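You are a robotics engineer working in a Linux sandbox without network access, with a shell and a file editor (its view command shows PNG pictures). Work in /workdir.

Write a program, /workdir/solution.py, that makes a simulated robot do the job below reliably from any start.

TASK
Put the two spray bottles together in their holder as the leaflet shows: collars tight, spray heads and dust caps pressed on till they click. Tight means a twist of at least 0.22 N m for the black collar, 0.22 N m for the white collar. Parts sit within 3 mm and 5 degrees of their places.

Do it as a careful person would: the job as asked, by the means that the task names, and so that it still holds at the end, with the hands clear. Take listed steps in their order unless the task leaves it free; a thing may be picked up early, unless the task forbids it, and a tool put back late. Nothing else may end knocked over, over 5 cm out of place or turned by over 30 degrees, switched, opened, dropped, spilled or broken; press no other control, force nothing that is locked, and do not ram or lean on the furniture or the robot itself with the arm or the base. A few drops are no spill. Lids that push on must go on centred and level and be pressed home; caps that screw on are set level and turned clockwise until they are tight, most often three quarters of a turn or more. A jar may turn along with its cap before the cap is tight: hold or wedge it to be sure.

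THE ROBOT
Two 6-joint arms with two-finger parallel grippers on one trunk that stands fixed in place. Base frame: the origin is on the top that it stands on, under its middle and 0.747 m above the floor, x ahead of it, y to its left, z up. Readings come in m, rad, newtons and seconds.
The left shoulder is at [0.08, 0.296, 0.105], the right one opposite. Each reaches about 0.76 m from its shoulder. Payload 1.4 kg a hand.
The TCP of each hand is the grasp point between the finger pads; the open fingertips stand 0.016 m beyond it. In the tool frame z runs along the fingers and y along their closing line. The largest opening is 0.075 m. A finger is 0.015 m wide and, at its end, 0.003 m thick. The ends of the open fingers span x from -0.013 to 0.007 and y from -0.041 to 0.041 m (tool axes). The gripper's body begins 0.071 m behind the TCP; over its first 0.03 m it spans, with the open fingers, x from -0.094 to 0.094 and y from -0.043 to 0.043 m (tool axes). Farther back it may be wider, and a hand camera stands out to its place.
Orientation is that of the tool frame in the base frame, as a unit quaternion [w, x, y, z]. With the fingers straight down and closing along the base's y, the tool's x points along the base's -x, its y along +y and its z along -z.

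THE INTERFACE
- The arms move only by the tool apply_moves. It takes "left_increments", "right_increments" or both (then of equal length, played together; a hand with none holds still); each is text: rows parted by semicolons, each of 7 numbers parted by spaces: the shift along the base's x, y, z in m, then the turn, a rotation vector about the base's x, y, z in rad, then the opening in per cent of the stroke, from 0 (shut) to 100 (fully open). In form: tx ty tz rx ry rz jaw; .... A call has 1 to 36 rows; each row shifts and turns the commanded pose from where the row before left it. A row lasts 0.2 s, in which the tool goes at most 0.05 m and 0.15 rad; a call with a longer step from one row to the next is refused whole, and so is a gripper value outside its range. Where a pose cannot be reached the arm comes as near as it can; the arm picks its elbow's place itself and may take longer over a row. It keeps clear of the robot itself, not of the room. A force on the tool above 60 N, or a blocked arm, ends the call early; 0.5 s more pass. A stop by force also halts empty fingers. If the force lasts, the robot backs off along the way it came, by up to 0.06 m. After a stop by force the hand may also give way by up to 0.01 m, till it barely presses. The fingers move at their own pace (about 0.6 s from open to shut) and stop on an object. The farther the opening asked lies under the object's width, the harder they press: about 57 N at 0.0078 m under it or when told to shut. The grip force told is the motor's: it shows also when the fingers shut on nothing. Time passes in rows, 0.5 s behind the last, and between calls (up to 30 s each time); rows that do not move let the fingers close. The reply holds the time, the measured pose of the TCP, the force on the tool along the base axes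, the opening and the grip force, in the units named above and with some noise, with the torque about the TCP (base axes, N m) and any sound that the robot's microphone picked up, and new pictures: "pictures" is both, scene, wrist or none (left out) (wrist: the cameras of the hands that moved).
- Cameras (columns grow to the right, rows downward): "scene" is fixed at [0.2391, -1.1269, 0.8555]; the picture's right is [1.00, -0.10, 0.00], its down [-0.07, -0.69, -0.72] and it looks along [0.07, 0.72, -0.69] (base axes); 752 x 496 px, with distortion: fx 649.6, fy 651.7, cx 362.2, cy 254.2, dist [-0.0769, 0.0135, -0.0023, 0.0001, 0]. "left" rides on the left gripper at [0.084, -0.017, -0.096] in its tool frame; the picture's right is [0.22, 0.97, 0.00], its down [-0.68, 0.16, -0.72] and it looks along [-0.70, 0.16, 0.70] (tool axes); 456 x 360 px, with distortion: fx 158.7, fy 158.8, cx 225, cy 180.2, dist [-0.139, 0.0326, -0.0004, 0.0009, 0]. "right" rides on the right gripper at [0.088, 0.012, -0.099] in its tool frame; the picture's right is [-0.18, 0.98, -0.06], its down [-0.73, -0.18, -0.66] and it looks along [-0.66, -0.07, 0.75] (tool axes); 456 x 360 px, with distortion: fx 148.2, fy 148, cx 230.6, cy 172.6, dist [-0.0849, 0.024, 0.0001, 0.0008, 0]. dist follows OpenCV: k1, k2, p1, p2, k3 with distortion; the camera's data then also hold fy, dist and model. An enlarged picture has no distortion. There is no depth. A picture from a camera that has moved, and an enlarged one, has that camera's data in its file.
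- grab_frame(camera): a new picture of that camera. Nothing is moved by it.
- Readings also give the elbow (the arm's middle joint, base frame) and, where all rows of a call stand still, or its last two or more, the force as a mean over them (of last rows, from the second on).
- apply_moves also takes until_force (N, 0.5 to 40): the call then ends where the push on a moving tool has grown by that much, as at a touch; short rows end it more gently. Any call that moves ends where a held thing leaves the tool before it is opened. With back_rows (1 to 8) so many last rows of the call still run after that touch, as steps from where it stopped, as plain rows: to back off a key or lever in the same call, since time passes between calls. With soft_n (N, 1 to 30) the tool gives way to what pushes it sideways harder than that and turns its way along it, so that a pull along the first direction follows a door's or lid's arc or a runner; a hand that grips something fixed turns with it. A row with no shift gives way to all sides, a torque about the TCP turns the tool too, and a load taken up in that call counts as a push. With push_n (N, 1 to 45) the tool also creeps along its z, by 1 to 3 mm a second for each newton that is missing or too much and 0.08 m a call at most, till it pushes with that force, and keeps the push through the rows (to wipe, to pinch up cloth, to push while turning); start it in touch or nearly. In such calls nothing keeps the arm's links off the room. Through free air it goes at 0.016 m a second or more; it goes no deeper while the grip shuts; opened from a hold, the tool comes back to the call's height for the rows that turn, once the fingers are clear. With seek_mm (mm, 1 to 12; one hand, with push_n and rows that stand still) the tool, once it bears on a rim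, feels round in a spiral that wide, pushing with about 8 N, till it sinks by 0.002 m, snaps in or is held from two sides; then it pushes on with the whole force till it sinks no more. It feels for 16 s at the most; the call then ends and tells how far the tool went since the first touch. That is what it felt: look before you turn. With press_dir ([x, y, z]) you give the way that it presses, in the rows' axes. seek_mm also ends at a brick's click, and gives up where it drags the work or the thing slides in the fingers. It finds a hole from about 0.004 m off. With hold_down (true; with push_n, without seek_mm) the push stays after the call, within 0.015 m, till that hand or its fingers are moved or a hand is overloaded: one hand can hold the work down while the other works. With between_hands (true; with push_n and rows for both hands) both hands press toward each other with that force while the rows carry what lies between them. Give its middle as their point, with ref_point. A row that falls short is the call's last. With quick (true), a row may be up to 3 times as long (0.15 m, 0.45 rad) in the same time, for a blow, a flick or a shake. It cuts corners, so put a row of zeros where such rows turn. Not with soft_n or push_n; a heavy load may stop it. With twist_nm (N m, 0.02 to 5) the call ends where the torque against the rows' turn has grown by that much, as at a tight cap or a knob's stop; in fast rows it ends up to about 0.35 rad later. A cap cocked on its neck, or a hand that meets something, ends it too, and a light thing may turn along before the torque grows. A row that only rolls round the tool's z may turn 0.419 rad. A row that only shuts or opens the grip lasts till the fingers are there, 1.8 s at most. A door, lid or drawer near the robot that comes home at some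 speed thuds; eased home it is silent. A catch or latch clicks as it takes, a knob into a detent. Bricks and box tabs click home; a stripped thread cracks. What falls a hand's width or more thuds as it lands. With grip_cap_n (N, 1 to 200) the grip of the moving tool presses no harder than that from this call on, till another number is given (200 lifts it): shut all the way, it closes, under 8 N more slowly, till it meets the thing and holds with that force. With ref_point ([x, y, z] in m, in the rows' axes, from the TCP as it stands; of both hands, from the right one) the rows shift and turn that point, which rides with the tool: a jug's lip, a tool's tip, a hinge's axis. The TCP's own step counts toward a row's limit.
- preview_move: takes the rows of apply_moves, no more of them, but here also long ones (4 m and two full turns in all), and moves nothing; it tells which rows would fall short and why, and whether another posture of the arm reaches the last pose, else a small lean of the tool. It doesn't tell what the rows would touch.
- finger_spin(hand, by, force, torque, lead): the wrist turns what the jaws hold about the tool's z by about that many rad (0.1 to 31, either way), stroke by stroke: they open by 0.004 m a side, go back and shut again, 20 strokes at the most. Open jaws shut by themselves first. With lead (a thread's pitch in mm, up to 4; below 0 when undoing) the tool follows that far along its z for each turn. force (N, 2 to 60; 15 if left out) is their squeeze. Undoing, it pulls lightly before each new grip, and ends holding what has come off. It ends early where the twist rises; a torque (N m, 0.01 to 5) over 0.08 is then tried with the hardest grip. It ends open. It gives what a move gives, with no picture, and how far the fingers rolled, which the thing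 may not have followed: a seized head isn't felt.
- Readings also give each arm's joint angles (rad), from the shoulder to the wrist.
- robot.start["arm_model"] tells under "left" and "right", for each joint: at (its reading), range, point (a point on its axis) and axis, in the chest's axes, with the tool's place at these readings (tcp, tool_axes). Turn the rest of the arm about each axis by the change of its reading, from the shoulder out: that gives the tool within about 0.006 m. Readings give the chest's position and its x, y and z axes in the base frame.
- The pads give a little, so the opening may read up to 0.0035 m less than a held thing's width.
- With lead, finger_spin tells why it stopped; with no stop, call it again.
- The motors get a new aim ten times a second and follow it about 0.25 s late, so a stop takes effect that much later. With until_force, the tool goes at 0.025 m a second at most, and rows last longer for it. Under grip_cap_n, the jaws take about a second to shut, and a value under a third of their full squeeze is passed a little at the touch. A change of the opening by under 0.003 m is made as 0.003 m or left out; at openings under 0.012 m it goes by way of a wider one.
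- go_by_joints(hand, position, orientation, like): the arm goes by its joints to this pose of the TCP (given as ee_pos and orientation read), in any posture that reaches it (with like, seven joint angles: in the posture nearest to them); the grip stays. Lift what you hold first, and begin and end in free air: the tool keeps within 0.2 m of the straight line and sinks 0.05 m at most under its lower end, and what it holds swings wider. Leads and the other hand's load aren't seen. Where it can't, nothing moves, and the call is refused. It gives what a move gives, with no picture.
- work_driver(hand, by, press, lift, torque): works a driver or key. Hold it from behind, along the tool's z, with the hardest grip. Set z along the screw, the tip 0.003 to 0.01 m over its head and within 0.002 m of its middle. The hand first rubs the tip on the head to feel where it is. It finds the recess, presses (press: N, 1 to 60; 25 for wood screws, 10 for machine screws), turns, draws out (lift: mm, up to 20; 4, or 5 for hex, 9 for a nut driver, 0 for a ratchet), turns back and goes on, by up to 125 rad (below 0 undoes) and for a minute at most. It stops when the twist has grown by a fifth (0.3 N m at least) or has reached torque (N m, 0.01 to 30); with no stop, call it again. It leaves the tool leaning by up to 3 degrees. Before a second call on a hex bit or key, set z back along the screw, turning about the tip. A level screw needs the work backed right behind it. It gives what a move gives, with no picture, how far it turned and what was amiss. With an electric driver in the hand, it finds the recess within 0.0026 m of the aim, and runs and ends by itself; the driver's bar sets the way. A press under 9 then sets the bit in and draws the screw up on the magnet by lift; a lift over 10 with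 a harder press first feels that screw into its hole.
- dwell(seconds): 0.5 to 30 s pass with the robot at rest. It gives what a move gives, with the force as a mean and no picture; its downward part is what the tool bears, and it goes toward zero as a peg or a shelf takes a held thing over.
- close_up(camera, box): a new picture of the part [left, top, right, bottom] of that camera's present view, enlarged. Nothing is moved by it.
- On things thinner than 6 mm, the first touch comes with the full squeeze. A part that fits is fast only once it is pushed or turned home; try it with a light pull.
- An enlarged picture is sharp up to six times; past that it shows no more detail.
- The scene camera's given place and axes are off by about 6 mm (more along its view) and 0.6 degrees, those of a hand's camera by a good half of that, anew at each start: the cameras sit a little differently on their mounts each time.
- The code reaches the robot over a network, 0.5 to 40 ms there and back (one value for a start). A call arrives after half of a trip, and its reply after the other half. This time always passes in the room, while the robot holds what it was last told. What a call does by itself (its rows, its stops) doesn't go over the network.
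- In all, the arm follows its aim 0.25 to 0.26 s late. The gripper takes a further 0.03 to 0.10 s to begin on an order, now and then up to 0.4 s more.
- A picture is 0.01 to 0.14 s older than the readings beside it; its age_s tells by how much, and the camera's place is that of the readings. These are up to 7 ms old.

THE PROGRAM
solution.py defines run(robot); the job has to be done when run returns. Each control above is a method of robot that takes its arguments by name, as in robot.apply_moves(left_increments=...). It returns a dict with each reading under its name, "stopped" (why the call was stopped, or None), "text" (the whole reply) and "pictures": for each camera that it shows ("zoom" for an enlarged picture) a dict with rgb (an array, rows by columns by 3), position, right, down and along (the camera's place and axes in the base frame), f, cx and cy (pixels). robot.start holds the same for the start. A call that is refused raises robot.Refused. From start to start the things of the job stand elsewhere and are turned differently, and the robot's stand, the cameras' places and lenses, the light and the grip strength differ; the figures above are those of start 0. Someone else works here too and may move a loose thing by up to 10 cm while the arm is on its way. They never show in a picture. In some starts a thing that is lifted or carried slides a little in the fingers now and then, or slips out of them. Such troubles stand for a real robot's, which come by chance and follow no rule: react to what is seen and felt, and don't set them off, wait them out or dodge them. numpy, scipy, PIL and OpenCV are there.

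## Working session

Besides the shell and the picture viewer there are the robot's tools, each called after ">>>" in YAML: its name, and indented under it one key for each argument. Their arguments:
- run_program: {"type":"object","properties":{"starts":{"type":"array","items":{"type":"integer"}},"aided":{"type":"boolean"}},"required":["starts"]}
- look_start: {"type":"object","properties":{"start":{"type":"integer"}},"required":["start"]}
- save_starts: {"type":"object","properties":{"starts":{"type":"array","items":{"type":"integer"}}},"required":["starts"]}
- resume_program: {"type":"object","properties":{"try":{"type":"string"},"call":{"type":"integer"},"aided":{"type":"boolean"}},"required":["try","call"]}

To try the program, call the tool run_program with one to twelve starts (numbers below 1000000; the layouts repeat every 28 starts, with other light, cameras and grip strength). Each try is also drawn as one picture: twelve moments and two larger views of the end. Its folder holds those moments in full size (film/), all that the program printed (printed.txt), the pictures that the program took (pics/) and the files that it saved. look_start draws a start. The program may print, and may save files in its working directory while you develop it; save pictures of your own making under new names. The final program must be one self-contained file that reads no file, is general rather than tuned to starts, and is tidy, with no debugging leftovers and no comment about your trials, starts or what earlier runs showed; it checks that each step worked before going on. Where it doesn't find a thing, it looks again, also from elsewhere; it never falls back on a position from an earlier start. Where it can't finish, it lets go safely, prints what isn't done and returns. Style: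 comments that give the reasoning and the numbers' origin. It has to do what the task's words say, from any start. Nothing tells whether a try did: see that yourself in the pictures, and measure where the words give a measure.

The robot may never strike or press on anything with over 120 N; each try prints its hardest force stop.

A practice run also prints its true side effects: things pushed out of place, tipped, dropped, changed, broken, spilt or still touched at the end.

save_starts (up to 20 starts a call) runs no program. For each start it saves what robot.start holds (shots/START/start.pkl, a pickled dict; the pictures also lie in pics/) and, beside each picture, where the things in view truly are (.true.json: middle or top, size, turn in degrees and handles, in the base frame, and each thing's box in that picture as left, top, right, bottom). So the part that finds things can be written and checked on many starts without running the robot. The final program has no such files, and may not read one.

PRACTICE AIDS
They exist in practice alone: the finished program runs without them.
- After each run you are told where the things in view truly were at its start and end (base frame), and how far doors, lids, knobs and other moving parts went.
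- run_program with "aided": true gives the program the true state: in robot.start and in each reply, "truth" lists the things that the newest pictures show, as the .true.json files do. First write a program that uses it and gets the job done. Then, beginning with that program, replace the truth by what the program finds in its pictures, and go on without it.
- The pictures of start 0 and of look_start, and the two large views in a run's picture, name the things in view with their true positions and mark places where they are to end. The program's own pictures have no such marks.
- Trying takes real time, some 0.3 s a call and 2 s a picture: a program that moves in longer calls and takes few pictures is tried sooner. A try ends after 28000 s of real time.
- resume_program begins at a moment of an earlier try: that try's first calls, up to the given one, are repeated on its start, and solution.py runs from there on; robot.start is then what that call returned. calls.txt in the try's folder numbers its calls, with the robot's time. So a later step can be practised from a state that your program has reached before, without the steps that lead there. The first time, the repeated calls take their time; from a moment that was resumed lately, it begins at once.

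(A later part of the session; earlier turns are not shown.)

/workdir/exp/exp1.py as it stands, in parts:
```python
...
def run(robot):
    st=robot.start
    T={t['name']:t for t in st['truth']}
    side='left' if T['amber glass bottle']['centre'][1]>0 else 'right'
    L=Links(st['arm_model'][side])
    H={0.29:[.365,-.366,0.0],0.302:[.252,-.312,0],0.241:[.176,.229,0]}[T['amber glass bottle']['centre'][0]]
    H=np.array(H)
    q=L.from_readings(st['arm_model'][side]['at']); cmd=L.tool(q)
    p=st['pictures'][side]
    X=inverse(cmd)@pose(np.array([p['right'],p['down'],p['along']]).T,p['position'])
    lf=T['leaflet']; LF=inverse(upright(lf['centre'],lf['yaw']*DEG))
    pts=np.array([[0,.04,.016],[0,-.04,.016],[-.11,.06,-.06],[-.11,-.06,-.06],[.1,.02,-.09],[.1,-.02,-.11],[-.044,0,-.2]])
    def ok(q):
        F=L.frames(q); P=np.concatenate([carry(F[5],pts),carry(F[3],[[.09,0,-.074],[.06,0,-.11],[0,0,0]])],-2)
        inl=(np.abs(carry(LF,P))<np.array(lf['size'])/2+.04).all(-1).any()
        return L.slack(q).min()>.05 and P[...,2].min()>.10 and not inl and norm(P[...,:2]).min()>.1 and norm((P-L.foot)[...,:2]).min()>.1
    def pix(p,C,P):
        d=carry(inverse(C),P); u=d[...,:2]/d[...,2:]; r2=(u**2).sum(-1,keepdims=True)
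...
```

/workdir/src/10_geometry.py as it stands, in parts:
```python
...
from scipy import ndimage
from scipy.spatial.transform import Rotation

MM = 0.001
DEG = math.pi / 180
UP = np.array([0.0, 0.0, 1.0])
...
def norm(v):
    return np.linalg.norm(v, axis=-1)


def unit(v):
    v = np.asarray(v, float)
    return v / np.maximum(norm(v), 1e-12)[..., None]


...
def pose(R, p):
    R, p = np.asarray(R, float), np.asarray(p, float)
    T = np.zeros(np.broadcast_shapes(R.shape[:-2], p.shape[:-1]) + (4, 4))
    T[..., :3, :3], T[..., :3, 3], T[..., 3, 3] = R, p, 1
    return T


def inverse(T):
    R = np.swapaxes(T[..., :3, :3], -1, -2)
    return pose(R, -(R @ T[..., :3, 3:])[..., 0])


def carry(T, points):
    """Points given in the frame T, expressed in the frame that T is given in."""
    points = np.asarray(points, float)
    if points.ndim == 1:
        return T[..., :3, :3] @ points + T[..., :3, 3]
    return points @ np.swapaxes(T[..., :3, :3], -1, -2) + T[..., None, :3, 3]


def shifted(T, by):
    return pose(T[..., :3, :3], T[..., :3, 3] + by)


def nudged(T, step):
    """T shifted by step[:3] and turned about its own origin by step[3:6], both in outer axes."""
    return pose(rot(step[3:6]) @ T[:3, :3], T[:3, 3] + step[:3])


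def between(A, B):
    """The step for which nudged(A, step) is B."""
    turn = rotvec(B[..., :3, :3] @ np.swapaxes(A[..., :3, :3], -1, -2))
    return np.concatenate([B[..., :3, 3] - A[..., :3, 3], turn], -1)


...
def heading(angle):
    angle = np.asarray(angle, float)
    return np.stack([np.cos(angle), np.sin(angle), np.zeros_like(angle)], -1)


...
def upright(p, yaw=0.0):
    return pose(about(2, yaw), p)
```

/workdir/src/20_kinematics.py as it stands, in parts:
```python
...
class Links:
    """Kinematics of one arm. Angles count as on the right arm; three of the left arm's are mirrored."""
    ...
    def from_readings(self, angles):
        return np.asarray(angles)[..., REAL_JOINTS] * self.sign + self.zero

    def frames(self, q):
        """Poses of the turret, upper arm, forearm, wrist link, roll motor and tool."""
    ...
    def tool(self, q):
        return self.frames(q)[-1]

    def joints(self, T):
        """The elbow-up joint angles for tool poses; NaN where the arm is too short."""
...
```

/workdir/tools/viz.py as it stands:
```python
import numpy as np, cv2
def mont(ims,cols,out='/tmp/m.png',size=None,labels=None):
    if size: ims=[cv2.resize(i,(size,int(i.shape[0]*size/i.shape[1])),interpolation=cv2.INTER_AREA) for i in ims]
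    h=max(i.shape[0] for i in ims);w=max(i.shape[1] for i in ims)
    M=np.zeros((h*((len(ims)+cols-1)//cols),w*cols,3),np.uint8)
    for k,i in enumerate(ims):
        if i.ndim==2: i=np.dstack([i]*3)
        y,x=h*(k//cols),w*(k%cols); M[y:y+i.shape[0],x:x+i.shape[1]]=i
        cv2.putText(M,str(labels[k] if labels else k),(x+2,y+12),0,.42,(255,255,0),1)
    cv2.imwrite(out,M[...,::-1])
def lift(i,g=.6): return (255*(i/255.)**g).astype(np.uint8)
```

View /tmp/m.png

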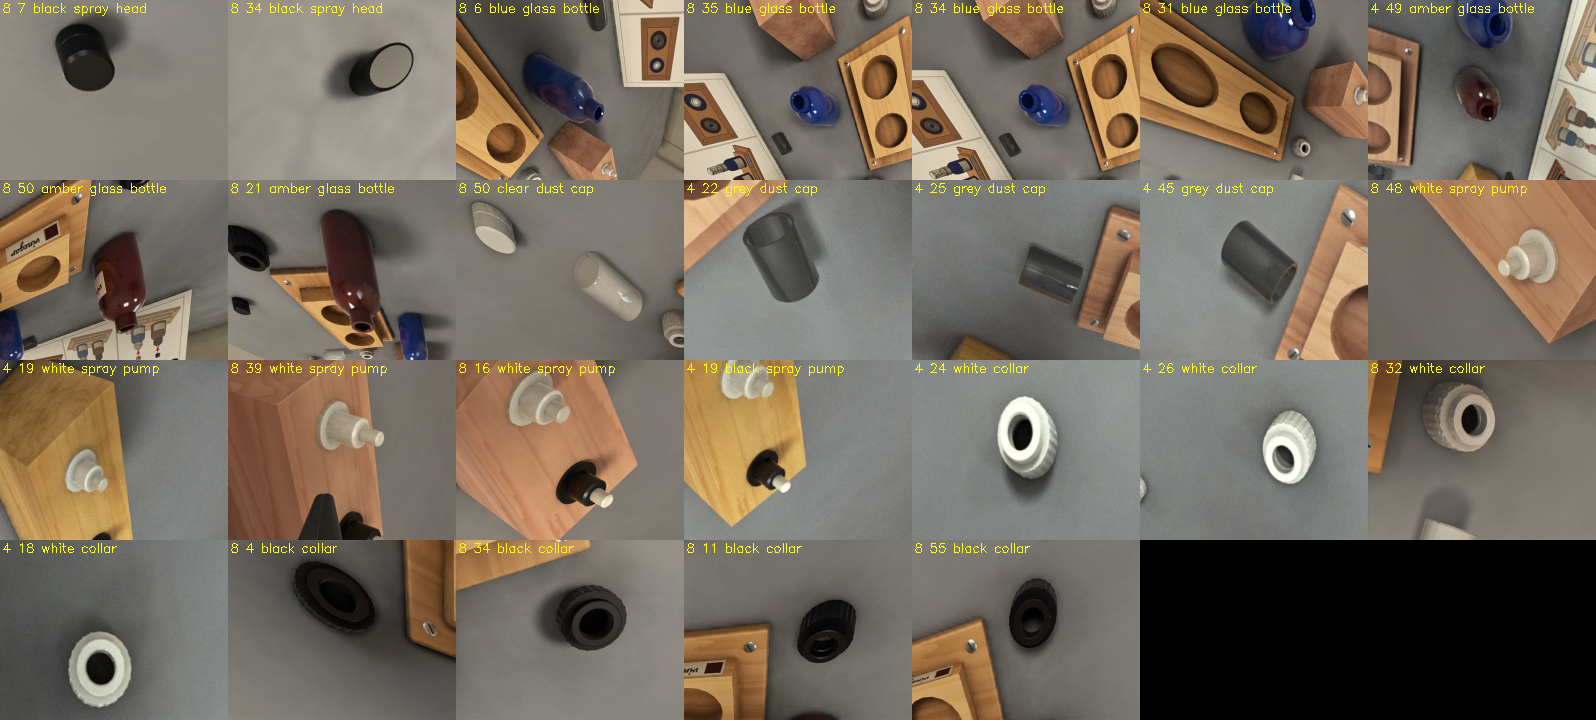

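```bash
cd /workdir; sed -i 's/^from scipy.spatial.transform import Rotation/from scipy.spatial import ConvexHull\nfrom scipy.spatial.transform import Rotation/' src/10_geometry.py
cat > src/30_shapes.py <<'E'
# ---------------------------------------------------------------------------------------------
# Shapes. Each tells which of its edges an eye sees, and has convex hulls that hide other things.
# ---------------------------------------------------------------------------------------------

def hull(points):
    """The planes (normal, offset) of the points' convex hull."""
    return np.unique(ConvexHull(points).equations.round(6), axis=0)


def moved_hull(planes, T, grow=0.0):
    """The planes of a hull after the pose T (which may also scale), pushed outward by grow."""
    scale = norm(T[:3, 0])
    normals = planes[:, :3] @ T[:3, :3].T / scale
    return np.column_stack([normals, planes[:, 3] * scale - normals @ T[:3, 3] - grow])


def hidden(points, eye, hulls):
    """Which of the points have one of the hulls between them and the eye."""
    result = np.zeros(len(points), bool)
    for planes in hulls:
        at_eye = planes[:, :3] @ eye + planes[:, 3]
        slope = points @ planes[:, :3].T + planes[:, 3] - at_eye
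        slope[np.abs(slope) < 1e-12] = 1e-12
        crossing = -at_eye / slope
        enter = np.where(slope < 0, crossing, 0).max(1)
        leave = np.where(slope > 0, crossing, 1).min(1)
        result |= np.maximum(enter, 0) < np.minimum(leave, 1)
    return result


def box_corners(x, y, z):
    return np.array([[a, b, c] for a in x for b in y for c in z], float)


def circle(centre, radius, spacing):
    around = np.linspace(0, 2 * math.pi, max(12, int(2 * math.pi * radius / spacing)), endpoint=False)
    return centre + radius * heading(around), heading(around + math.pi / 2)


def stretch(a, b, spacing):
    count = max(1, round(norm(b - a) / spacing))
    return a + np.outer((np.arange(count) + 0.5) / count, b - a), np.tile(unit(b - a), (count, 1))


class Turned:
    """A part that is round about its z axis, which points up once the part is in its place.

    profile: (radius, z, shows as a ring) in mm, anticlockwise round the material.
    drums: (radius, from z, to z) in mm, cylinders that together enclose the part.
    """

    def __init__(self, profile, drums, spacing):
        profile = np.array(profile, float)
        self.profile, self.rings = profile[:, :2] * MM, profile[:, 2] > 0
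        self.drums, self.spacing = np.array(drums) * MM, spacing * MM
        self.radius = self.profile[:, 0].max()
        self.bottom, self.top = self.profile[:, 1].min(), self.profile[:, 1].max()
        self.middle = UP * (self.bottom + self.top) / 2
        rim = heading(np.arange(16) * math.pi / 8)
        pieces = [np.vstack([rim * r + UP * low, rim * r + UP * high]) for r, low, high in self.drums]
        self.hulls, self.corners = [hull(p) for p in pieces], np.vstack(pieces)
        # The section in 0.1 mm cells, shrunk by two so that a grazing ray does not count as blocked.
        half = (self.profile - [0, self.bottom]) / (0.1 * MM)
        width = int(half[:, 0].max()) + 4
        cells = np.zeros((int(half[:, 1].max()) + 8, 2 * width + 1), np.uint8)
        for side in (1, -1):
            cv2.fillPoly(cells, [np.round(half * [side, 1] + [width, 4]).astype(np.int32)], 1)
        self.section = cv2.erode(cells, np.ones((5, 5), np.uint8))[:, width:] > 0

    def blocks_itself(self, points, eye):
        steps = np.linspace(0.08, 1, 60) ** 2 * math.hypot(2 * self.radius, self.top - self.bottom)
        probes = points[:, None] + unit(eye - points)[:, None] * steps[:, None]
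        rows = np.clip((probes[..., 2] - self.bottom) / (0.1 * MM) + 4.5, 0, self.section.shape[0] - 1)
        columns = np.minimum(norm(probes[..., :2]) / (0.1 * MM) + 0.5, self.section.shape[1] - 1)
        return self.section[rows.astype(int), columns.astype(int)].any(1)

    def edges(self, eye):
        found = [circle(UP * z, r, self.spacing) for r, z in self.profile[self.rings]]
        bearing, away = math.atan2(eye[1], eye[0]), max(math.hypot(eye[0], eye[1]), 1e-9)
        for (r0, z0), (r1, z1) in zip(self.profile[:-1], self.profile[1:]):
            if z1 - z0 < 0.5 * MM:
                continue
            # The outline of a cone: the two straight lines on it whose normal is square to the ray.
            cosine = (r0 + (eye[2] - z0) * (r1 - r0) / (z1 - z0)) / away
            if abs(cosine) < 1:
                for side in heading(bearing + np.array([1, -1]) * math.acos(cosine)):
                    found.append(stretch(side * r0 + UP * z0, side * r1 + UP * z1, self.spacing))
        points, tangents = (np.vstack(column) for column in zip(*found))
        seen = ~self.blocks_itself(points, eye)
        return points[seen], tangents[seen]


class Blocks:
    """Boxes (length, width, from z, to z in mm) stacked on one axis, with circles (x, y, z, radius)."""

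    def __init__(self, boxes, circles, spacing):
        self.boxes, self.spacing = np.array(boxes) * MM, spacing * MM
        pieces = [box_corners((-l / 2, l / 2), (-w / 2, w / 2), (low, high)) for l, w, low, high in self.boxes]
        self.hulls, self.corners = [hull(p) for p in pieces], np.vstack(pieces)
        self.top = self.corners[:, 2].max()
        self.middle = UP * self.top / 2
        found = [circle(c[:3], c[3], self.spacing / 2) for c in np.array(circles) * MM]
        found += [stretch(p[i], p[i + bit], self.spacing)
                  for p in pieces for bit in (1, 2, 4) for i in range(8) if not i & bit]
        self.points, self.tangents = (np.vstack(column) for column in zip(*found))

    def edges(self, eye):
        seen = ~hidden(self.points, eye, [moved_hull(h, np.eye(4), -0.1 * MM) for h in self.hulls])
        return self.points[seen], self.tangents[seen]


E
cat > src/40_fitting.py <<'E'
# ---------------------------------------------------------------------------------------------
# Pictures, and fitting shapes to the edges in them.
# ---------------------------------------------------------------------------------------------

def sample(image, pixels):
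    """The image at sub-pixel places (any leading shape), with the channels last."""
    flat = np.asarray(pixels, np.float32).reshape(-1, 2)
    rows = np.concatenate([flat, np.zeros((1024 - len(flat) % 1024, 2), np.float32)]).reshape(-1, 1024, 2)
    values = cv2.remap(image, rows, None, cv2.INTER_LINEAR, borderMode=cv2.BORDER_REPLICATE)
    values = values.reshape(rows.shape[0] * 1024, -1)
    return values[:len(flat)].reshape(np.shape(pixels)[:-1] + values.shape[1:])


class Picture:
    def __init__(self, data):
        self.rgb = np.asarray(data["rgb"])
        self.size = np.array(self.rgb.shape[1::-1])
        self.focal = np.array([data["f"], data.get("fy", data["f"])])
        self.centre = np.array([data["cx"], data["cy"]])
        self.lens = data.get("dist")
        axes = np.array([data["right"], data["down"], data["along"]]).T
        self.told = pose(Rotation.from_matrix(axes).as_matrix(), data["position"])
        self.smooth = cv2.GaussianBlur(self.rgb.astype(np.float32), (0, 0), 0.8)
        self.fields = {}

    def project(self, points):
        """Pixels of points given in the camera's frame (right, down, along)."""
        flat = points[..., :2] / np.maximum(points[..., 2:], 1e-3)
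        if self.lens is not None:
            k1, k2, p1, p2, k3 = self.lens
            x, y = flat[..., :1], flat[..., 1:]
            rr = np.minimum(x * x + y * y, 25)
            flat = flat * (1 + rr * (k1 + rr * (k2 + rr * k3))) + np.concatenate(
                [2 * p1 * x * y + p2 * (rr + 2 * x * x), p1 * (rr + 2 * y * y) + 2 * p2 * x * y], -1)
        return flat * self.focal + self.centre

    def rays(self, pixels):
        flat = (np.asarray(pixels, float) - self.centre) / self.focal
        if self.lens is not None:
            flat = cv2.undistortPoints(flat.reshape(-1, 1, 2), np.eye(3), np.asarray(self.lens, float)).reshape(flat.shape)
        return unit(np.concatenate([flat, np.ones_like(flat[..., :1])], -1))

    def holds(self, pixels, border=3):
        return ((pixels >= border) & (pixels <= self.size - 1 - border)).all(-1)

    def field(self, blur):
        """Per pixel (cos, sin) of twice the edge normal's angle, fading to 0 where there is no edge.

        It tells which way an edge runs whatever its contrast, so it serves for black, white and
        clear parts in any light.
        """
        if blur not in self.fields:
            image = cv2.GaussianBlur(np.sqrt(self.rgb.astype(np.float32) + 8), (0, 0), blur)
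            gx, gy = cv2.Scharr(image, -1, 1, 0, scale=1 / 32), cv2.Scharr(image, -1, 0, 1, scale=1 / 32)
            xx, yy, xy = (gx * gx).sum(2), (gy * gy).sum(2), (gx * gy).sum(2)
            grain = 12 * np.percentile((xx + yy)[::3, ::3], 35) + (0.1 / blur) ** 2
            self.fields[blur] = np.dstack([xx - yy, 2 * xy]) / (xx + yy + np.float32(grain))[..., None]
        return self.fields[blur]


class Outline:
    """The edge points of a shape that one picture can show, with the shape at pose T in the camera."""

    def __init__(self, picture, shape, T, blockers=()):
        self.picture = picture
        points, tangents = shape.edges(np.linalg.solve(T[:3, :3], -T[:3, 3]))
        placed = carry(T, points)
        seen = (placed[:, 2] > 0.02) & picture.holds(picture.project(placed))
        seen &= ~hidden(placed, np.zeros(3), blockers)
        self.points, self.tangents = points[seen], tangents[seen]
        self.share = seen.sum() / max(len(seen), 1)

    def pixels(self, T):
        return self.picture.project(carry(T, self.points))

    def normals(self, T):
        along = unit(self.picture.project(carry(T, self.points + 0.1 * MM * self.tangents)) - self.pixels(T))
        return np.column_stack([-along[:, 1], along[:, 0]])

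    def doubled(self, T):
        x, y = self.normals(T).T
        return np.column_stack([x * x - y * y, 2 * x * y])

    def agreement(self, T):
        """Per point, from -1 to 1: how well the picture has an edge there that runs the same way."""
        return (sample(self.picture.field(1.0), self.pixels(T)) * self.doubled(T)).sum(1)

    def slide(self, T, reach, step):
        """Mean agreement for all shifts of up to reach pixels, on a grid of step pixels."""
        count = int(reach / step) + 1
        field = cv2.blur(self.picture.field(1.0 if step < 3 else 1.5), (step | 1, step | 1))[::step, ::step]
        field = np.pad(field, ((count + 1, count + 1), (count + 1, count + 1), (0, 0)))
        cells = np.round(self.pixels(T) / step).astype(int) + 1
        low, high = cells.min(0), cells.max(0) + 1
        stencil = np.zeros((high[1] - low[1], high[0] - low[0], 2), np.float32)
        np.add.at(stencil, (cells[:, 1] - low[1], cells[:, 0] - low[0]), self.doubled(T))
        window = field[low[1]:high[1] + 2 * count, low[0]:high[0] + 2 * count]
        shifts = np.arange(-count, count + 1) * step
        return cv2.matchTemplate(window, stencil, cv2.TM_CCORR) / len(cells), np.dstack(np.meshgrid(shifts, shifts))

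    def crossings(self, T, reach):
        """Along each point's normal: where edges cross it (pixels) and how clear they are (0 to 1)."""
        pixels, normals = self.pixels(T), self.normals(T)
        offsets = np.arange(-reach - 1, reach + 1.01, 0.5)
        line = pixels[:, None] + offsets[:, None] * normals[:, None]
        beside = (normals[:, ::-1] * [1.5, -1.5])[:, None]
        colours = sum(sample(self.picture.smooth, line + k * beside) for k in (-1, 0, 1))
        slope = norm(colours[:, 2:] - colours[:, :-2])
        before, here, after = slope[:, :-2], slope[:, 1:-1], slope[:, 2:]
        peak = (here > before) & (here >= after)
        places = offsets[2:-2] + 0.25 * (after - before) / np.maximum(2 * here - before - after, 1e-6) * peak
        runs = (sample(self.picture.field(1.0), line[:, 2:-2]) * self.doubled(T)[:, None]).sum(-1)
        # A ripple on the flank of a strong edge (sharpening leaves those) is not an edge of its own.
        leading = here / np.maximum(ndimage.maximum_filter1d(here, 13, axis=1), 1e-6)
        return places, peak * np.clip(runs, 0, 1) ** 2 * np.sqrt(leading)


class Fit:
    """Least-squares fit of parameters x so that shapes lie on the edges of their pictures.

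    views: (picture, shape, blockers in that camera's frame); place(x): each shape's pose in its camera.
    The prior is 0 +- spread. reaches: how far (pixels) edges are sought in each round.
    """

    def __init__(self, views, place, spread, start=None, reaches=(7, 4, 2.5)):
        spread = np.asarray(spread, float)
        self.x = np.zeros(len(spread)) if start is None else np.array(start, float)
        self.score, self.share, self.information = 0.0, 0.0, np.zeros((len(spread),) * 2)
        for reach in reaches:
            self.outlines = [Outline(picture, shape, T, blockers)
                             for (picture, shape, blockers), T in zip(views, place(self.x))]
            if sum(len(o.points) for o in self.outlines) < 12:
                self.score = 0.0
                break
            self.round(place, spread, reach)
            self.share = max(o.share for o in self.outlines)
        self.poses = place(self.x)
        self.surprise = norm(self.x / spread)

    def round(self, place, spread, reach):
        def pixels(x):
            return np.vstack([o.pixels(T) for o, T in zip(self.outlines, place(x))])

        pairs = list(zip(self.outlines, place(self.x)))
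        normals, here = np.vstack([o.normals(T) for o, T in pairs]), pixels(self.x)
        places, clarity = (np.vstack(c) for c in zip(*[o.crossings(T, reach) for o, T in pairs]))
        J = np.column_stack([((pixels(self.x + step) - here) * normals).sum(1) for step in np.diag(spread) * 1e-3]) * 1e3
        rows, step = np.arange(len(J)), np.zeros(len(spread))
        for width in np.geomspace(0.6 * reach, max(0.25 * reach, 0.8), 6):
            gap = places - (J @ step)[:, None]
            trust = clarity * np.exp(-0.5 * (gap / width) ** 2)
            best = trust.argmax(1)
            # Neighbouring points err together, so each counts as if it were 2 pixels uncertain.
            weight = trust[rows, best] / 2.0 ** 2
            normal = J.T @ (J * weight[:, None])
            step = np.linalg.solve(normal + np.eye(len(spread)), J.T @ (weight * places[rows, best]) - self.x / spread)
        self.x = self.x + step * spread
        self.information = normal / np.outer(spread, spread)
        self.support = trust[rows, best]
        self.score = self.support.mean()


def likely_places(picture, shape, T, blockers, reach, count=3, variants=(np.eye(4),)):
    """Poses near T (up to reach m across the view) at which the shape's outline suits the picture."""
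    found = []
    for variant in variants:
        tried = T @ variant
        outline = Outline(picture, shape, tried, blockers)
        if len(outline.points) < 12:
            continue
        middle = carry(tried, shape.middle)
        span = min(reach * picture.focal[0] * norm(middle) / middle[2] ** 2, picture.size[0] / 2)
        step = int(np.clip(np.ptp(outline.pixels(tried), axis=0).max() / 70, 1, 4))
        scores, shifts = outline.slide(tried, span, step)
        scores = scores * (1 - 0.25 * (norm(shifts) / span) ** 2)
        peaks = np.argwhere(scores == ndimage.maximum_filter(scores, 7))
        for row, column in sorted(peaks, key=lambda p: -scores[p[0], p[1]])[:count]:
            ray = picture.rays(picture.project(middle) + shifts[row, column])
            found.append((scores[row, column], shifted(tried, ray * middle[2] / ray[2] - middle)))
    return [place for _, place in sorted(found, key=lambda f: -f[0])[:count]]


E
cat >> tools/viz.py <<'E'
def overlay(fit,k=0,up=1,g=.8):
    o=fit.outlines[k]; im=lift(o.picture.rgb,g).copy()
    if up!=1: im=cv2.resize(im,None,fx=up,fy=up,interpolation=cv2.INTER_CUBIC)
    n=0
    for oo,T in zip(fit.outlines,fit.poses):
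        sup=getattr(fit,'support',np.zeros(9999))[n:n+len(oo.points)]; n+=len(oo.points)
        if oo.picture is not o.picture: continue
        for (u,v),s in zip(oo.pixels(T),sup):
            cv2.circle(im,(int(((u+.5)*up-.5)*16),int(((v+.5)*up-.5)*16)),12,(0,255,0) if s>.25 else (255,0,0),-1,cv2.LINE_AA,4)
    return im
E
cat > tools/lib.py <<'E'
import glob,sys,pickle,time,json
sys.path.insert(0,'/workdir/tools')
for _f in sorted(glob.glob('/workdir/src/[0-9]*.py')): exec(compile(open(_f).read(),_f,'exec'))
from viz import mont,lift,overlay
np.set_printoptions(precision=3,suppress=True,linewidth=200)
E
cat > exp/holderfit.py <<'E'
import sys; sys.path.insert(0,'/workdir/tools')
from lib import *
def mk(p): return Blocks([(p[0],p[1],0,p[2]),(p[3],p[4],p[2],p[5])],[(-p[6],0,p[5],p[7]),(p[6],0,p[5],p[7])]+[(a*p[8],b*p[9],p[2]+.3,3.4) for a in(1,-1) for b in (1,-1)],4)
P0=[162,94,8,129,60,28,32.6,22.7,71,37.7]
if __name__=='__main__':
    HOLDER=mk(P0)
    res={}
    for s,yaw in((8,-37),(4,-60)):
        st,side,H,extra,log=pickle.load(open(f'runs/006_start{s}/log.pkl','rb'))
        zt=st['truth'][0]['foot_top_z'][0]
        W=upright([H[0],H[1],zt],yaw*DEG)
        def fitit(pic,T0,reach,variants,spread):
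            best=None
            for T in likely_places(pic,HOLDER,T0,[],reach,3,variants):
                f=Fit([(pic,HOLDER,[])],lambda x:[nudged(T,x)],spread,reaches=(14,10,6,4,2.5))
                if best is None or f.score>best.score: best=f
            return best
        pic=Picture(extra['holder'])
        f=fitit(pic,inverse(pic.told)@W,.03,[upright([0,0,0],a*DEG) for a in range(-20,21,2)],[.008]*3+[.03]*3)
        W=pic.told@f.poses[0]; print(f.score,W)
        ims=[overlay(f)];out=[]
        for e in log:
            t=time.time();pic=Picture(e['holder']);T0=inverse(pic.told)@W
            f=fitit(pic,T0,.04,[upright(T0[2,:3]*d*T0[2,3],a*DEG) for a in (-4,0,4) for d in(-.1,-.05,0,.05,.1)],[.02]*3+[.1]*3)
            ims.append(overlay(f));out.append((f.score,f.poses[0],f.information))
        print(np.array([o[0] for o in out]),time.time()-t)
        res[s]=(W,out)
        if s==8: mont(ims[:36:4],3,size=456)
    pickle.dump(res,open('/tmp/hf.pkl','wb'))
E
python3 exp/holderfit.py
```

```text
0.4757277734040186 [[ 0.797  0.603 -0.026  0.363]
 [-0.603  0.797 -0.033 -0.359]
 [ 0.001  0.042  0.999 -0.016]
 [ 0.     0.     0.     1.   ]]
[0.738 0.613 0.573 0.62  0.569 0.577 0.618 0.514 0.533 0.632 0.544 0.541 0.658 0.595 0.6   0.649 0.557 0.559 0.637 0.68  0.698 0.409 0.543 0.58  0.594 0.511 0.504 0.503 0.547 0.526 0.499 0.544 0.574
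 0.625 0.621 0.621 0.526 0.513 0.521 0.669 0.59  0.59  0.627 0.508 0.531 0.698 0.582 0.553 0.595 0.505 0.492 0.528 0.631 0.591 0.608 0.618 0.622 0.585 0.556 0.579] 0.12527680397033691
0.6341111244498513 [[ 0.663  0.749 -0.012  0.253]
 [-0.749  0.663 -0.01  -0.313]
 [ 0.     0.016  1.    -0.022]
 [ 0.     0.     0.     1.   ]]
[0.511 0.47  0.475 0.544 0.501 0.503 0.539 0.536 0.538 0.558 0.486 0.504 0.53  0.541 0.573 0.551 0.471 0.468 0.507 0.574 0.595 0.492 0.494 0.481 0.459 0.503 0.514 0.49  0.474 0.466 0.51  0.503 0.507
 0.522 0.491 0.509 0.51  0.56  0.566 0.502 0.523 0.507 0.527 0.535 0.537 0.557 0.479 0.489 0.506 0.512 0.469 0.491 0.487 0.485 0.498 0.533 0.539 0.532 0.538 0.558] 0.11940979957580566
```

View /tmp/m.png

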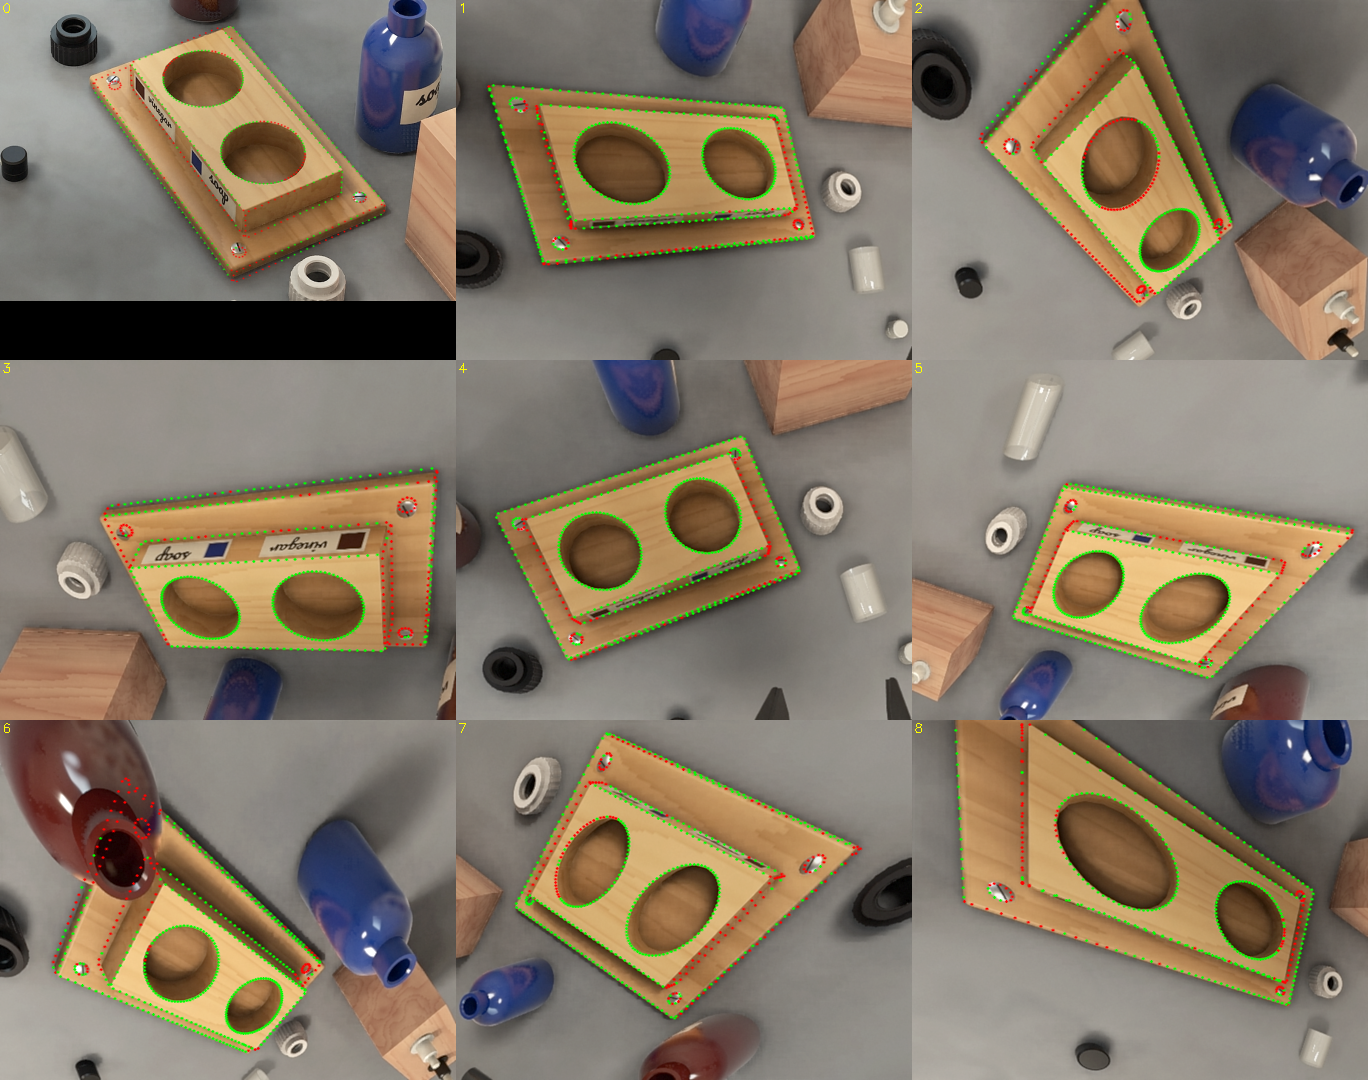

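```bash
cd /workdir; cat > exp/shapeopt.py <<'E'
import sys; sys.path.insert(0,'/workdir/tools')
from lib import *
from scipy.spatial import cKDTree
def refine(mk,P,free,items,spread,iters=6,reaches=(6,5,4,3,2.5,2.5),prior=3.0,bias=False):
    """items: list of [pic,T,blockers]; joint GN of shape parameters with the poses eliminated"""
    P=np.array(P,float)
    for it in range(iters):
        reach=reaches[min(it,len(reaches)-1)]
        S=mk(P); Ss=[]
        for j in free:
            Q=P.copy();Q[j]+=.002;Ss.append(mk(Q))
        A=np.eye(len(free))/prior**2;b=np.zeros(len(free));sc=[]
        for item in items:
            pic,T,bl=item[:3]; sp=np.array(item[3] if len(item)>3 else spread)
            f=Fit([(pic,S,bl)],lambda x:[nudged(T,x)],sp,reaches=(reach,reach));T=item[1]=f.poses[0];sc.append(f.score)
            o=Outline(pic,S,T,bl)
            if len(o.points)<12: continue
            n=o.normals(T);px=o.pixels(T);pl,cl=o.crossings(T,reach)
            tr=cl*np.exp(-.5*(pl/(.4*reach))**2);k=tr.argmax(1);r=np.arange(len(k));w=tr[r,k]/4;d=pl[r,k]
            eye=np.linalg.solve(T[:3,:3],-T[:3,3]);Js=[]
            for S2 in Ss:
                p2,_=S2.edges(eye);dist,idx=cKDTree(p2).query(o.points);w=w*(dist<2e-5)
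                Js.append(((pic.project(carry(T,p2[idx]))-px)*n).sum(1)/.002)
            Js=np.array(Js).T
            Jp=np.column_stack([((o.pixels(nudged(T,s))-px)*n).sum(1) for s in np.diag(sp)*1e-3])*1e3
            Hpp=Jp.T@(Jp*w[:,None])+np.eye(6);Hsp=Js.T@(Jp*w[:,None])
            A+=Js.T@(Js*w[:,None])-Hsp@np.linalg.solve(Hpp,Hsp.T);b+=Js.T@(w*d)-Hsp@np.linalg.solve(Hpp,Jp.T@(w*d))
        P[free]+=np.linalg.solve(A,b)
        if it in(0,iters-2,iters-1): print('%.3f'%np.mean(sc),P.round(2))
    print('sd',np.sqrt(np.diag(np.linalg.inv(A))).round(2))
    return P
E
cat > /tmp/a.py <<'E'
import sys; sys.path.insert(0,'/workdir/exp')
from shapeopt import *
from holderfit import mk,P0
res=pickle.load(open('/tmp/hf.pkl','rb'));o2={}
for s in (8,4):
    st,side,H,extra,log=pickle.load(open(f'runs/006_start{s}/log.pkl','rb'))
    items=[[Picture(e['holder']),o[1],[]] for e,o in zip(log,res[s][1])]
    P=refine(mk,P0,list(range(1,10)),items,[.02]*3+[.1]*3,iters=9,reaches=(8,8,6,6,5,4,3,2.5))
    S=mk(P);out=[]
    for pic,T,_ in items:
        f=Fit([(pic,S,[])],lambda x:[nudged(T,x)],[.02]*3+[.1]*3);out.append((f.score,f.poses[0],f.information))
    o2[s]=(res[s][0],out)
pickle.dump(o2,open('/tmp/hf2.pkl','wb'))
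E
python3 /tmp/a.py
cat > exp/errmodel.py <<'E'
import sys; sys.path.insert(0,'/workdir/tools')
from lib import *
from scipy.optimize import least_squares
res=pickle.load(open('/tmp/hf2.pkl','rb'))
def grav(L,q):
    F=L.frames(q)
    ms=[(1,1.5,[0,0,.13]),(2,1.0,[.12,0,.055]),(3,.47,[.05,0,-.06]),(4,.4,[0,0,-.035]),(5,.6,[-.044,0,-.08])]
    ax=[F[0][:,:3,2],F[1][:,:3,1],F[2][:,:3,1],F[3][:,:3,1],-F[4][:,:3,0],-F[4][:,:3,2]];pt=[F[i][:,:3,3] for i in(0,1,2,3,4,4)]
    return np.array([sum((np.cross(carry(F[k],c)-pt[j],-UP*9.81*m)*ax[j]).sum(1) for k,m,c in ms if k>=j) for j in range(6)]).T
for s in (8,4):
    st,side,H,extra,log=pickle.load(open(f'runs/006_start{s}/log.pkl','rb'))
    L=Links(st['arm_model'][side]);W,out=res[s]
    X=inverse(L.tool(L.from_readings(st['arm_model'][side]['at'])))@Picture(st['pictures'][side]).told
    told=np.array([Picture(e['holder']).told for e in log]);q=L.joints(told@inverse(X))
    print('q vs read',(q-L.from_readings([e['r'][side+'_joint angles'] for e in log])).std(0))
    sg=np.clip(np.array([e['q']-e['qprev'] for e in log])/.01,-1,1);tau=grav(L,q);print('tau',tau.mean(0),tau.std(0))
    M=np.array([o[1] for o in out]);U=np.array([np.linalg.cholesky(o[2]).T for o in out])
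    W0=upright([*W[:2,3],st['truth'][0]['foot_top_z'][0]],math.atan2(W[1,0],W[0,0]))
    groups={'W':(4,[.02,.02,.0005,.1]),'scale':(1,[.03]),'X':(6,[.003]*3+[.005]*3),'off':(6,[.04]*6),'flex':(6,[.02]*6),'back':(6,[.01]*6),'gback':(6,[.01]*6),'gain':(6,[.02]*6),'len':(6,[.002]*6),'tilt':(2,[.01]*2),'h1':(12,[.01]*12),'h2':(12,[.01]*12)}
    for use in ([],['off'],['off','flex'],['off','flex','back'],['off','flex','gback'],['off','flex','gain'],['off','flex','back','gback'],['off','flex','back','gback','gain'],['off','flex','back','gback','tilt'],['off','flex','back','gback','h1'],['off','flex','back','gback','h1','h2']):
        use=['W','scale','X']+use;sp=np.concatenate([groups[g][1] for g in use])
        def un(x):
            d={g:np.zeros(n) for g,(n,_) in groups.items()};i=0
            for g in use: d[g]=(x*sp)[i:i+groups[g][0]];i+=groups[g][0]
            return d
        def err(x):
            d=un(x);qq=q+d['off']+d['flex']*tau-d['back']*sg+d['gback']*np.tanh(tau/.05)+d['gain']*(q-q.mean(0))+d['h1'][:6]*np.sin(q)+d['h1'][6:]*np.cos(q)+d['h2'][:6]*np.sin(2*q)+d['h2'][6:]*np.cos(2*q)
            P=inverse(L.tool(qq)@nudged(X,d['X']))@nudged(W0,np.r_[d['W'][:3],d['tilt'],d['W'][3]]);P[:,:3,3]/=1+d['scale'][0]
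            return between(M,P)
        r=least_squares(lambda x:np.r_[(U@err(x)[...,None]).ravel(),x],np.zeros(len(sp)),loss='soft_l1',f_scale=3)
        e=err(r.x);print(use[3:],'cost %.0f'%r.cost,'mm',e[:,:3].std(0)*1e3,'deg',e[:,3:].std(0)/DEG)
        if use[3:] in(['off','flex','back','gback'],['off','flex','back','gback','gain']): print('    ',{g:(v*1e3).round(1).tolist() for g,v in un(r.x).items() if g in use})
E
python3 exp/errmodel.py
```

```text
0.757 [162.    95.03   6.99 126.78  60.81  25.42  32.54  22.57  70.75  37.32]
0.783 [162.    95.21   6.64 126.04  61.1   24.49  32.53  22.6   70.89  37.27]
0.784 [162.    95.2    6.54 126.03  61.1   24.39  32.53  22.6   70.91  37.28]
sd [0.05 0.1  0.07 0.04 0.1  0.02 0.02 0.06 0.06]
0.726 [162.    94.99   7.1  126.68  61.    25.76  32.52  22.39  70.79  37.35]
0.750 [162.    95.23   4.44 126.03  61.27  22.45  32.51  22.42  70.85  37.24]
0.750 [162.    95.23   4.44 126.03  61.27  22.46  32.51  22.42  70.85  37.24]
sd [0.05 0.15 0.07 0.05 0.15 0.02 0.02 0.06 0.06]
q vs read [0.001 0.001 0.002 0.002 0.002 0.001]
tau [ 0.     3.566  5.451  0.815  0.089 -0.   ] [0.    1.723 0.301 0.263 0.28  0.   ]
[] cost 16352 mm [4.582 4.552 3.223] deg [1.269 2.46  1.847]
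['off'] cost 1390 mm [0.558 0.623 0.511] deg [0.189 0.209 0.193]
['off', 'flex'] cost 1340 mm [0.551 0.579 0.499] deg [0.189 0.259 0.204]
['off', 'flex', 'back'] cost 917 mm [0.477 0.478 0.459] deg [0.192 0.279 0.213]
['off', 'flex', 'gback'] cost 1264 mm [0.496 0.539 0.442] deg [0.179 0.245 0.194]
['off', 'flex', 'gain'] cost 1315 mm [0.554 0.591 0.538] deg [0.18  0.214 0.196]
['off', 'flex', 'back', 'gback'] cost 701 mm [0.377 0.386 0.355] deg [0.186 0.269 0.212]
     {'W': [4.7, 2.3, -1.0, 3.7], 'scale': [7.1], 'X': [-1.7, -0.9, 4.6, 1.3, 1.1, 0.5], 'off': [-4.5, -1.5, -15.2, -64.8, -13.9, 21.2], 'flex': [-0.0, 0.7, 1.4, 2.7, 3.3, 0.0], 'back': [2.0, 0.2, 0.2, 0.2, 0.3, 0.5], 'gback': [-0.0, -0.1, -0.9, 13.0, 2.4, 0.0]}
['off', 'flex', 'back', 'gback', 'gain'] cost 664 mm [0.372 0.396 0.351] deg [0.169 0.198 0.2  ]
     {'W': [5.5, 2.2, -1.6, 3.8], 'scale': [11.4], 'X': [-1.2, -0.7, 4.1, 1.5, 1.4, 0.5], 'off': [-4.6, 3.2, -24.0, -66.9, -15.5, 21.3], 'flex': [0.0, -0.4, 2.9, 4.1, 16.8, 0.0], 'back': [2.1, 0.2, 0.1, 0.2, 0.3, 0.2], 'gback': [-0.0, 0.2, -1.5, 12.9, 2.4, 0.0], 'gain': [1.2, 8.7, 2.9, 5.6, 9.0, -0.8]}
['off', 'flex', 'back', 'gback', 'tilt'] cost 599 mm [0.343 0.391 0.36 ] deg [0.154 0.171 0.115]
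['off', 'flex', 'back', 'gback', 'h1'] cost 638 mm [0.353 0.404 0.361] deg [0.152 0.186 0.174]
['off', 'flex', 'back', 'gback', 'h1', 'h2'] cost 483 mm [0.329 0.322 0.384] deg [0.15  0.207 0.195]
q vs read [0.001 0.001 0.001 0.001 0.001 0.001]
tau [ 0.     3.118  5.206  0.585 -0.048 -0.   ] [0.    1.306 0.185 0.205 0.248 0.   ]
[] cost 9689 mm [3.711 2.068 2.298] deg [1.358 1.511 1.236]
['off'] cost 780 mm [0.452 0.488 0.485] deg [0.24  0.205 0.198]
['off', 'flex'] cost 759 mm [0.439 0.447 0.462] deg [0.276 0.254 0.231]
['off', 'flex', 'back'] cost 524 mm [0.37  0.363 0.444] deg [0.273 0.259 0.24 ]
['off', 'flex', 'gback'] cost 696 mm [0.416 0.392 0.427] deg [0.274 0.267 0.233]
['off', 'flex', 'gain'] cost 697 mm [0.445 0.441 0.492] deg [0.272 0.232 0.222]
['off', 'flex', 'back', 'gback'] cost 445 mm [0.344 0.299 0.426] deg [0.27  0.264 0.238]
     {'W': [7.3, 11.0, 1.3, 4.1], 'scale': [-20.8], 'X': [5.4, 0.3, -7.2, -2.0, -0.4, -0.4], 'off': [-9.4, -10.5, 2.8, -44.9, -27.5, -32.1], 'flex': [-0.0, 0.6, 1.1, 3.1, 2.0, -0.0], 'back': [2.4, 0.2, 0.0, 0.0, 0.5, 0.3], 'gback': [-0.0, -0.7, 0.2, 8.4, 1.7, 0.0]}
['off', 'flex', 'back', 'gback', 'gain'] cost 423 mm [0.352 0.306 0.463] deg [0.266 0.244 0.23 ]
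     {'W': [8.0, 11.0, 0.2, 3.8], 'scale': [-16.8], 'X': [6.0, 0.4, -7.0, -2.0, -0.7, -0.4], 'off': [-9.4, -3.3, -4.7, -45.9, -26.1, -31.9], 'flex': [0.0, -1.1, 2.0, 4.9, 29.4, 0.0], 'back': [2.3, 0.3, 0.1, -0.0, 0.5, 0.3], 'gback': [-0.0, -0.2, -0.3, 8.5, 1.4, -0.0], 'gain': [0.0, 16.8, 4.0, 4.7, 15.7, -0.1]}
['off', 'flex', 'back', 'gback', 'tilt'] cost 371 mm [0.351 0.294 0.443] deg [0.126 0.136 0.101]
['off', 'flex', 'back', 'gback', 'h1'] cost 417 mm [0.311 0.307 0.424] deg [0.258 0.233 0.22 ]
['off', 'flex', 'back', 'gback', 'h1', 'h2'] cost 353 mm [0.296 0.272 0.419] deg [0.239 0.215 0.206]
```

```bash
cd /workdir
cat > /tmp/a.py <<'E'
import sys; sys.path.insert(0,'/workdir/exp')
from shapeopt import *
st,side,H,extra,log=pickle.load(open(f'runs/006_start8/log.pkl','rb'))
L=Links(st['arm_model'][side])
X=inverse(L.tool(L.from_readings(st['arm_model'][side]['at'])))@Picture(st['pictures'][side]).told
off=np.array([-4.5,-1.5+2.4,-15.2+6.7,-64.8+15.2,-13.9,21.2])*1e-3
c=[]
for i,e in enumerate(log):
    if 'hand' in e:
        q=L.joints(Picture(e['holder']).told@inverse(X));T=L.tool(q+off);p=Picture(e['hand'])
        d=unit(carry(inverse(T),p.told[:3,3]));c.append((i,T,p,d,e['r'][side+'_width']));print(i,d,c[-1][-1],end=' | ')
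ims=[];lab=[]
def rect(k,plane,at):
    i,T,p,d,w=k
    a,b=np.meshgrid(np.arange(-130,110,.5),np.arange(-200,30,.5))
    P=(np.dstack([a,a*0+at,b]) if plane=='xz' else np.dstack([a*0+at,a+10,b]))*MM
    im=lift(sample(p.rgb,p.project(carry(inverse(p.told)@T,P.reshape(-1,3)))).reshape(*a.shape,3),.55).copy()
    for v in range(-120,110,20): im[::4,(v+(130 if plane=='xz' else 120))*2]=(255,0,0) if v==0 else (0,255,255)
    for v in range(-200,30,20): im[(v+200)*2,::4]=(255,0,0) if v==0 else (0,255,255)
    ims.append(im);lab.append(f'{i} {plane} {at:.0f} {d.round(2)} w{w}')
for k in sorted(c,key=lambda k:-abs(k[3][1]))[:3]: rect(k,'xz',np.sign(k[3][1])*k[4]*500)
for k in sorted(c,key=lambda k:-abs(k[3][0]))[:3]: rect(k,'yz',0)
mont(ims,3,labels=lab)
mont([lift(e['tips']['rgb'],.5) for e in log[:27:3]],3,'/tmp/m2.png')
E
python3 /tmp/a.py
```

```text
0 [-0.937  0.255 -0.238] 0.0751 | 3 [-0.232  0.973  0.017] 0.0 | 6 [-0.99   0.109 -0.087] 0.03 | 9 [-0.656  0.643 -0.395] 0.0747 | 12 [-0.969 -0.099 -0.225] 0.0 | 15 [ 0.17   0.949 -0.267] 0.03 | 18 [-0.689 -0.641 -0.338] 0.0744 | 21 [-0.768 -0.624  0.147] 0.0 | 24 [-0.986  0.164  0.036] 0.03 | 27 [ 0.789 -0.599  0.136] 0.0751 | 30 [-0.993 -0.116  0.028] 0.0 | 33 [ 0.184 -0.983 -0.006] 0.03 | 36 [-0.735 -0.652 -0.188] 0.0747 | 39 [-0.67   0.305 -0.677] 0.0 | 42 [ 0.106  0.948 -0.3  ] 0.03 | 45 [ 0.719 -0.675 -0.165] 0.0747 | 48 [ 0.841 -0.36  -0.404] 0.0 | 51 [-0.306 -0.926 -0.223] 0.03 | 54 [ 0.669 -0.69  -0.277] 0.0747 | 57 [ 0.471 -0.817 -0.333] 0.0 | 
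```

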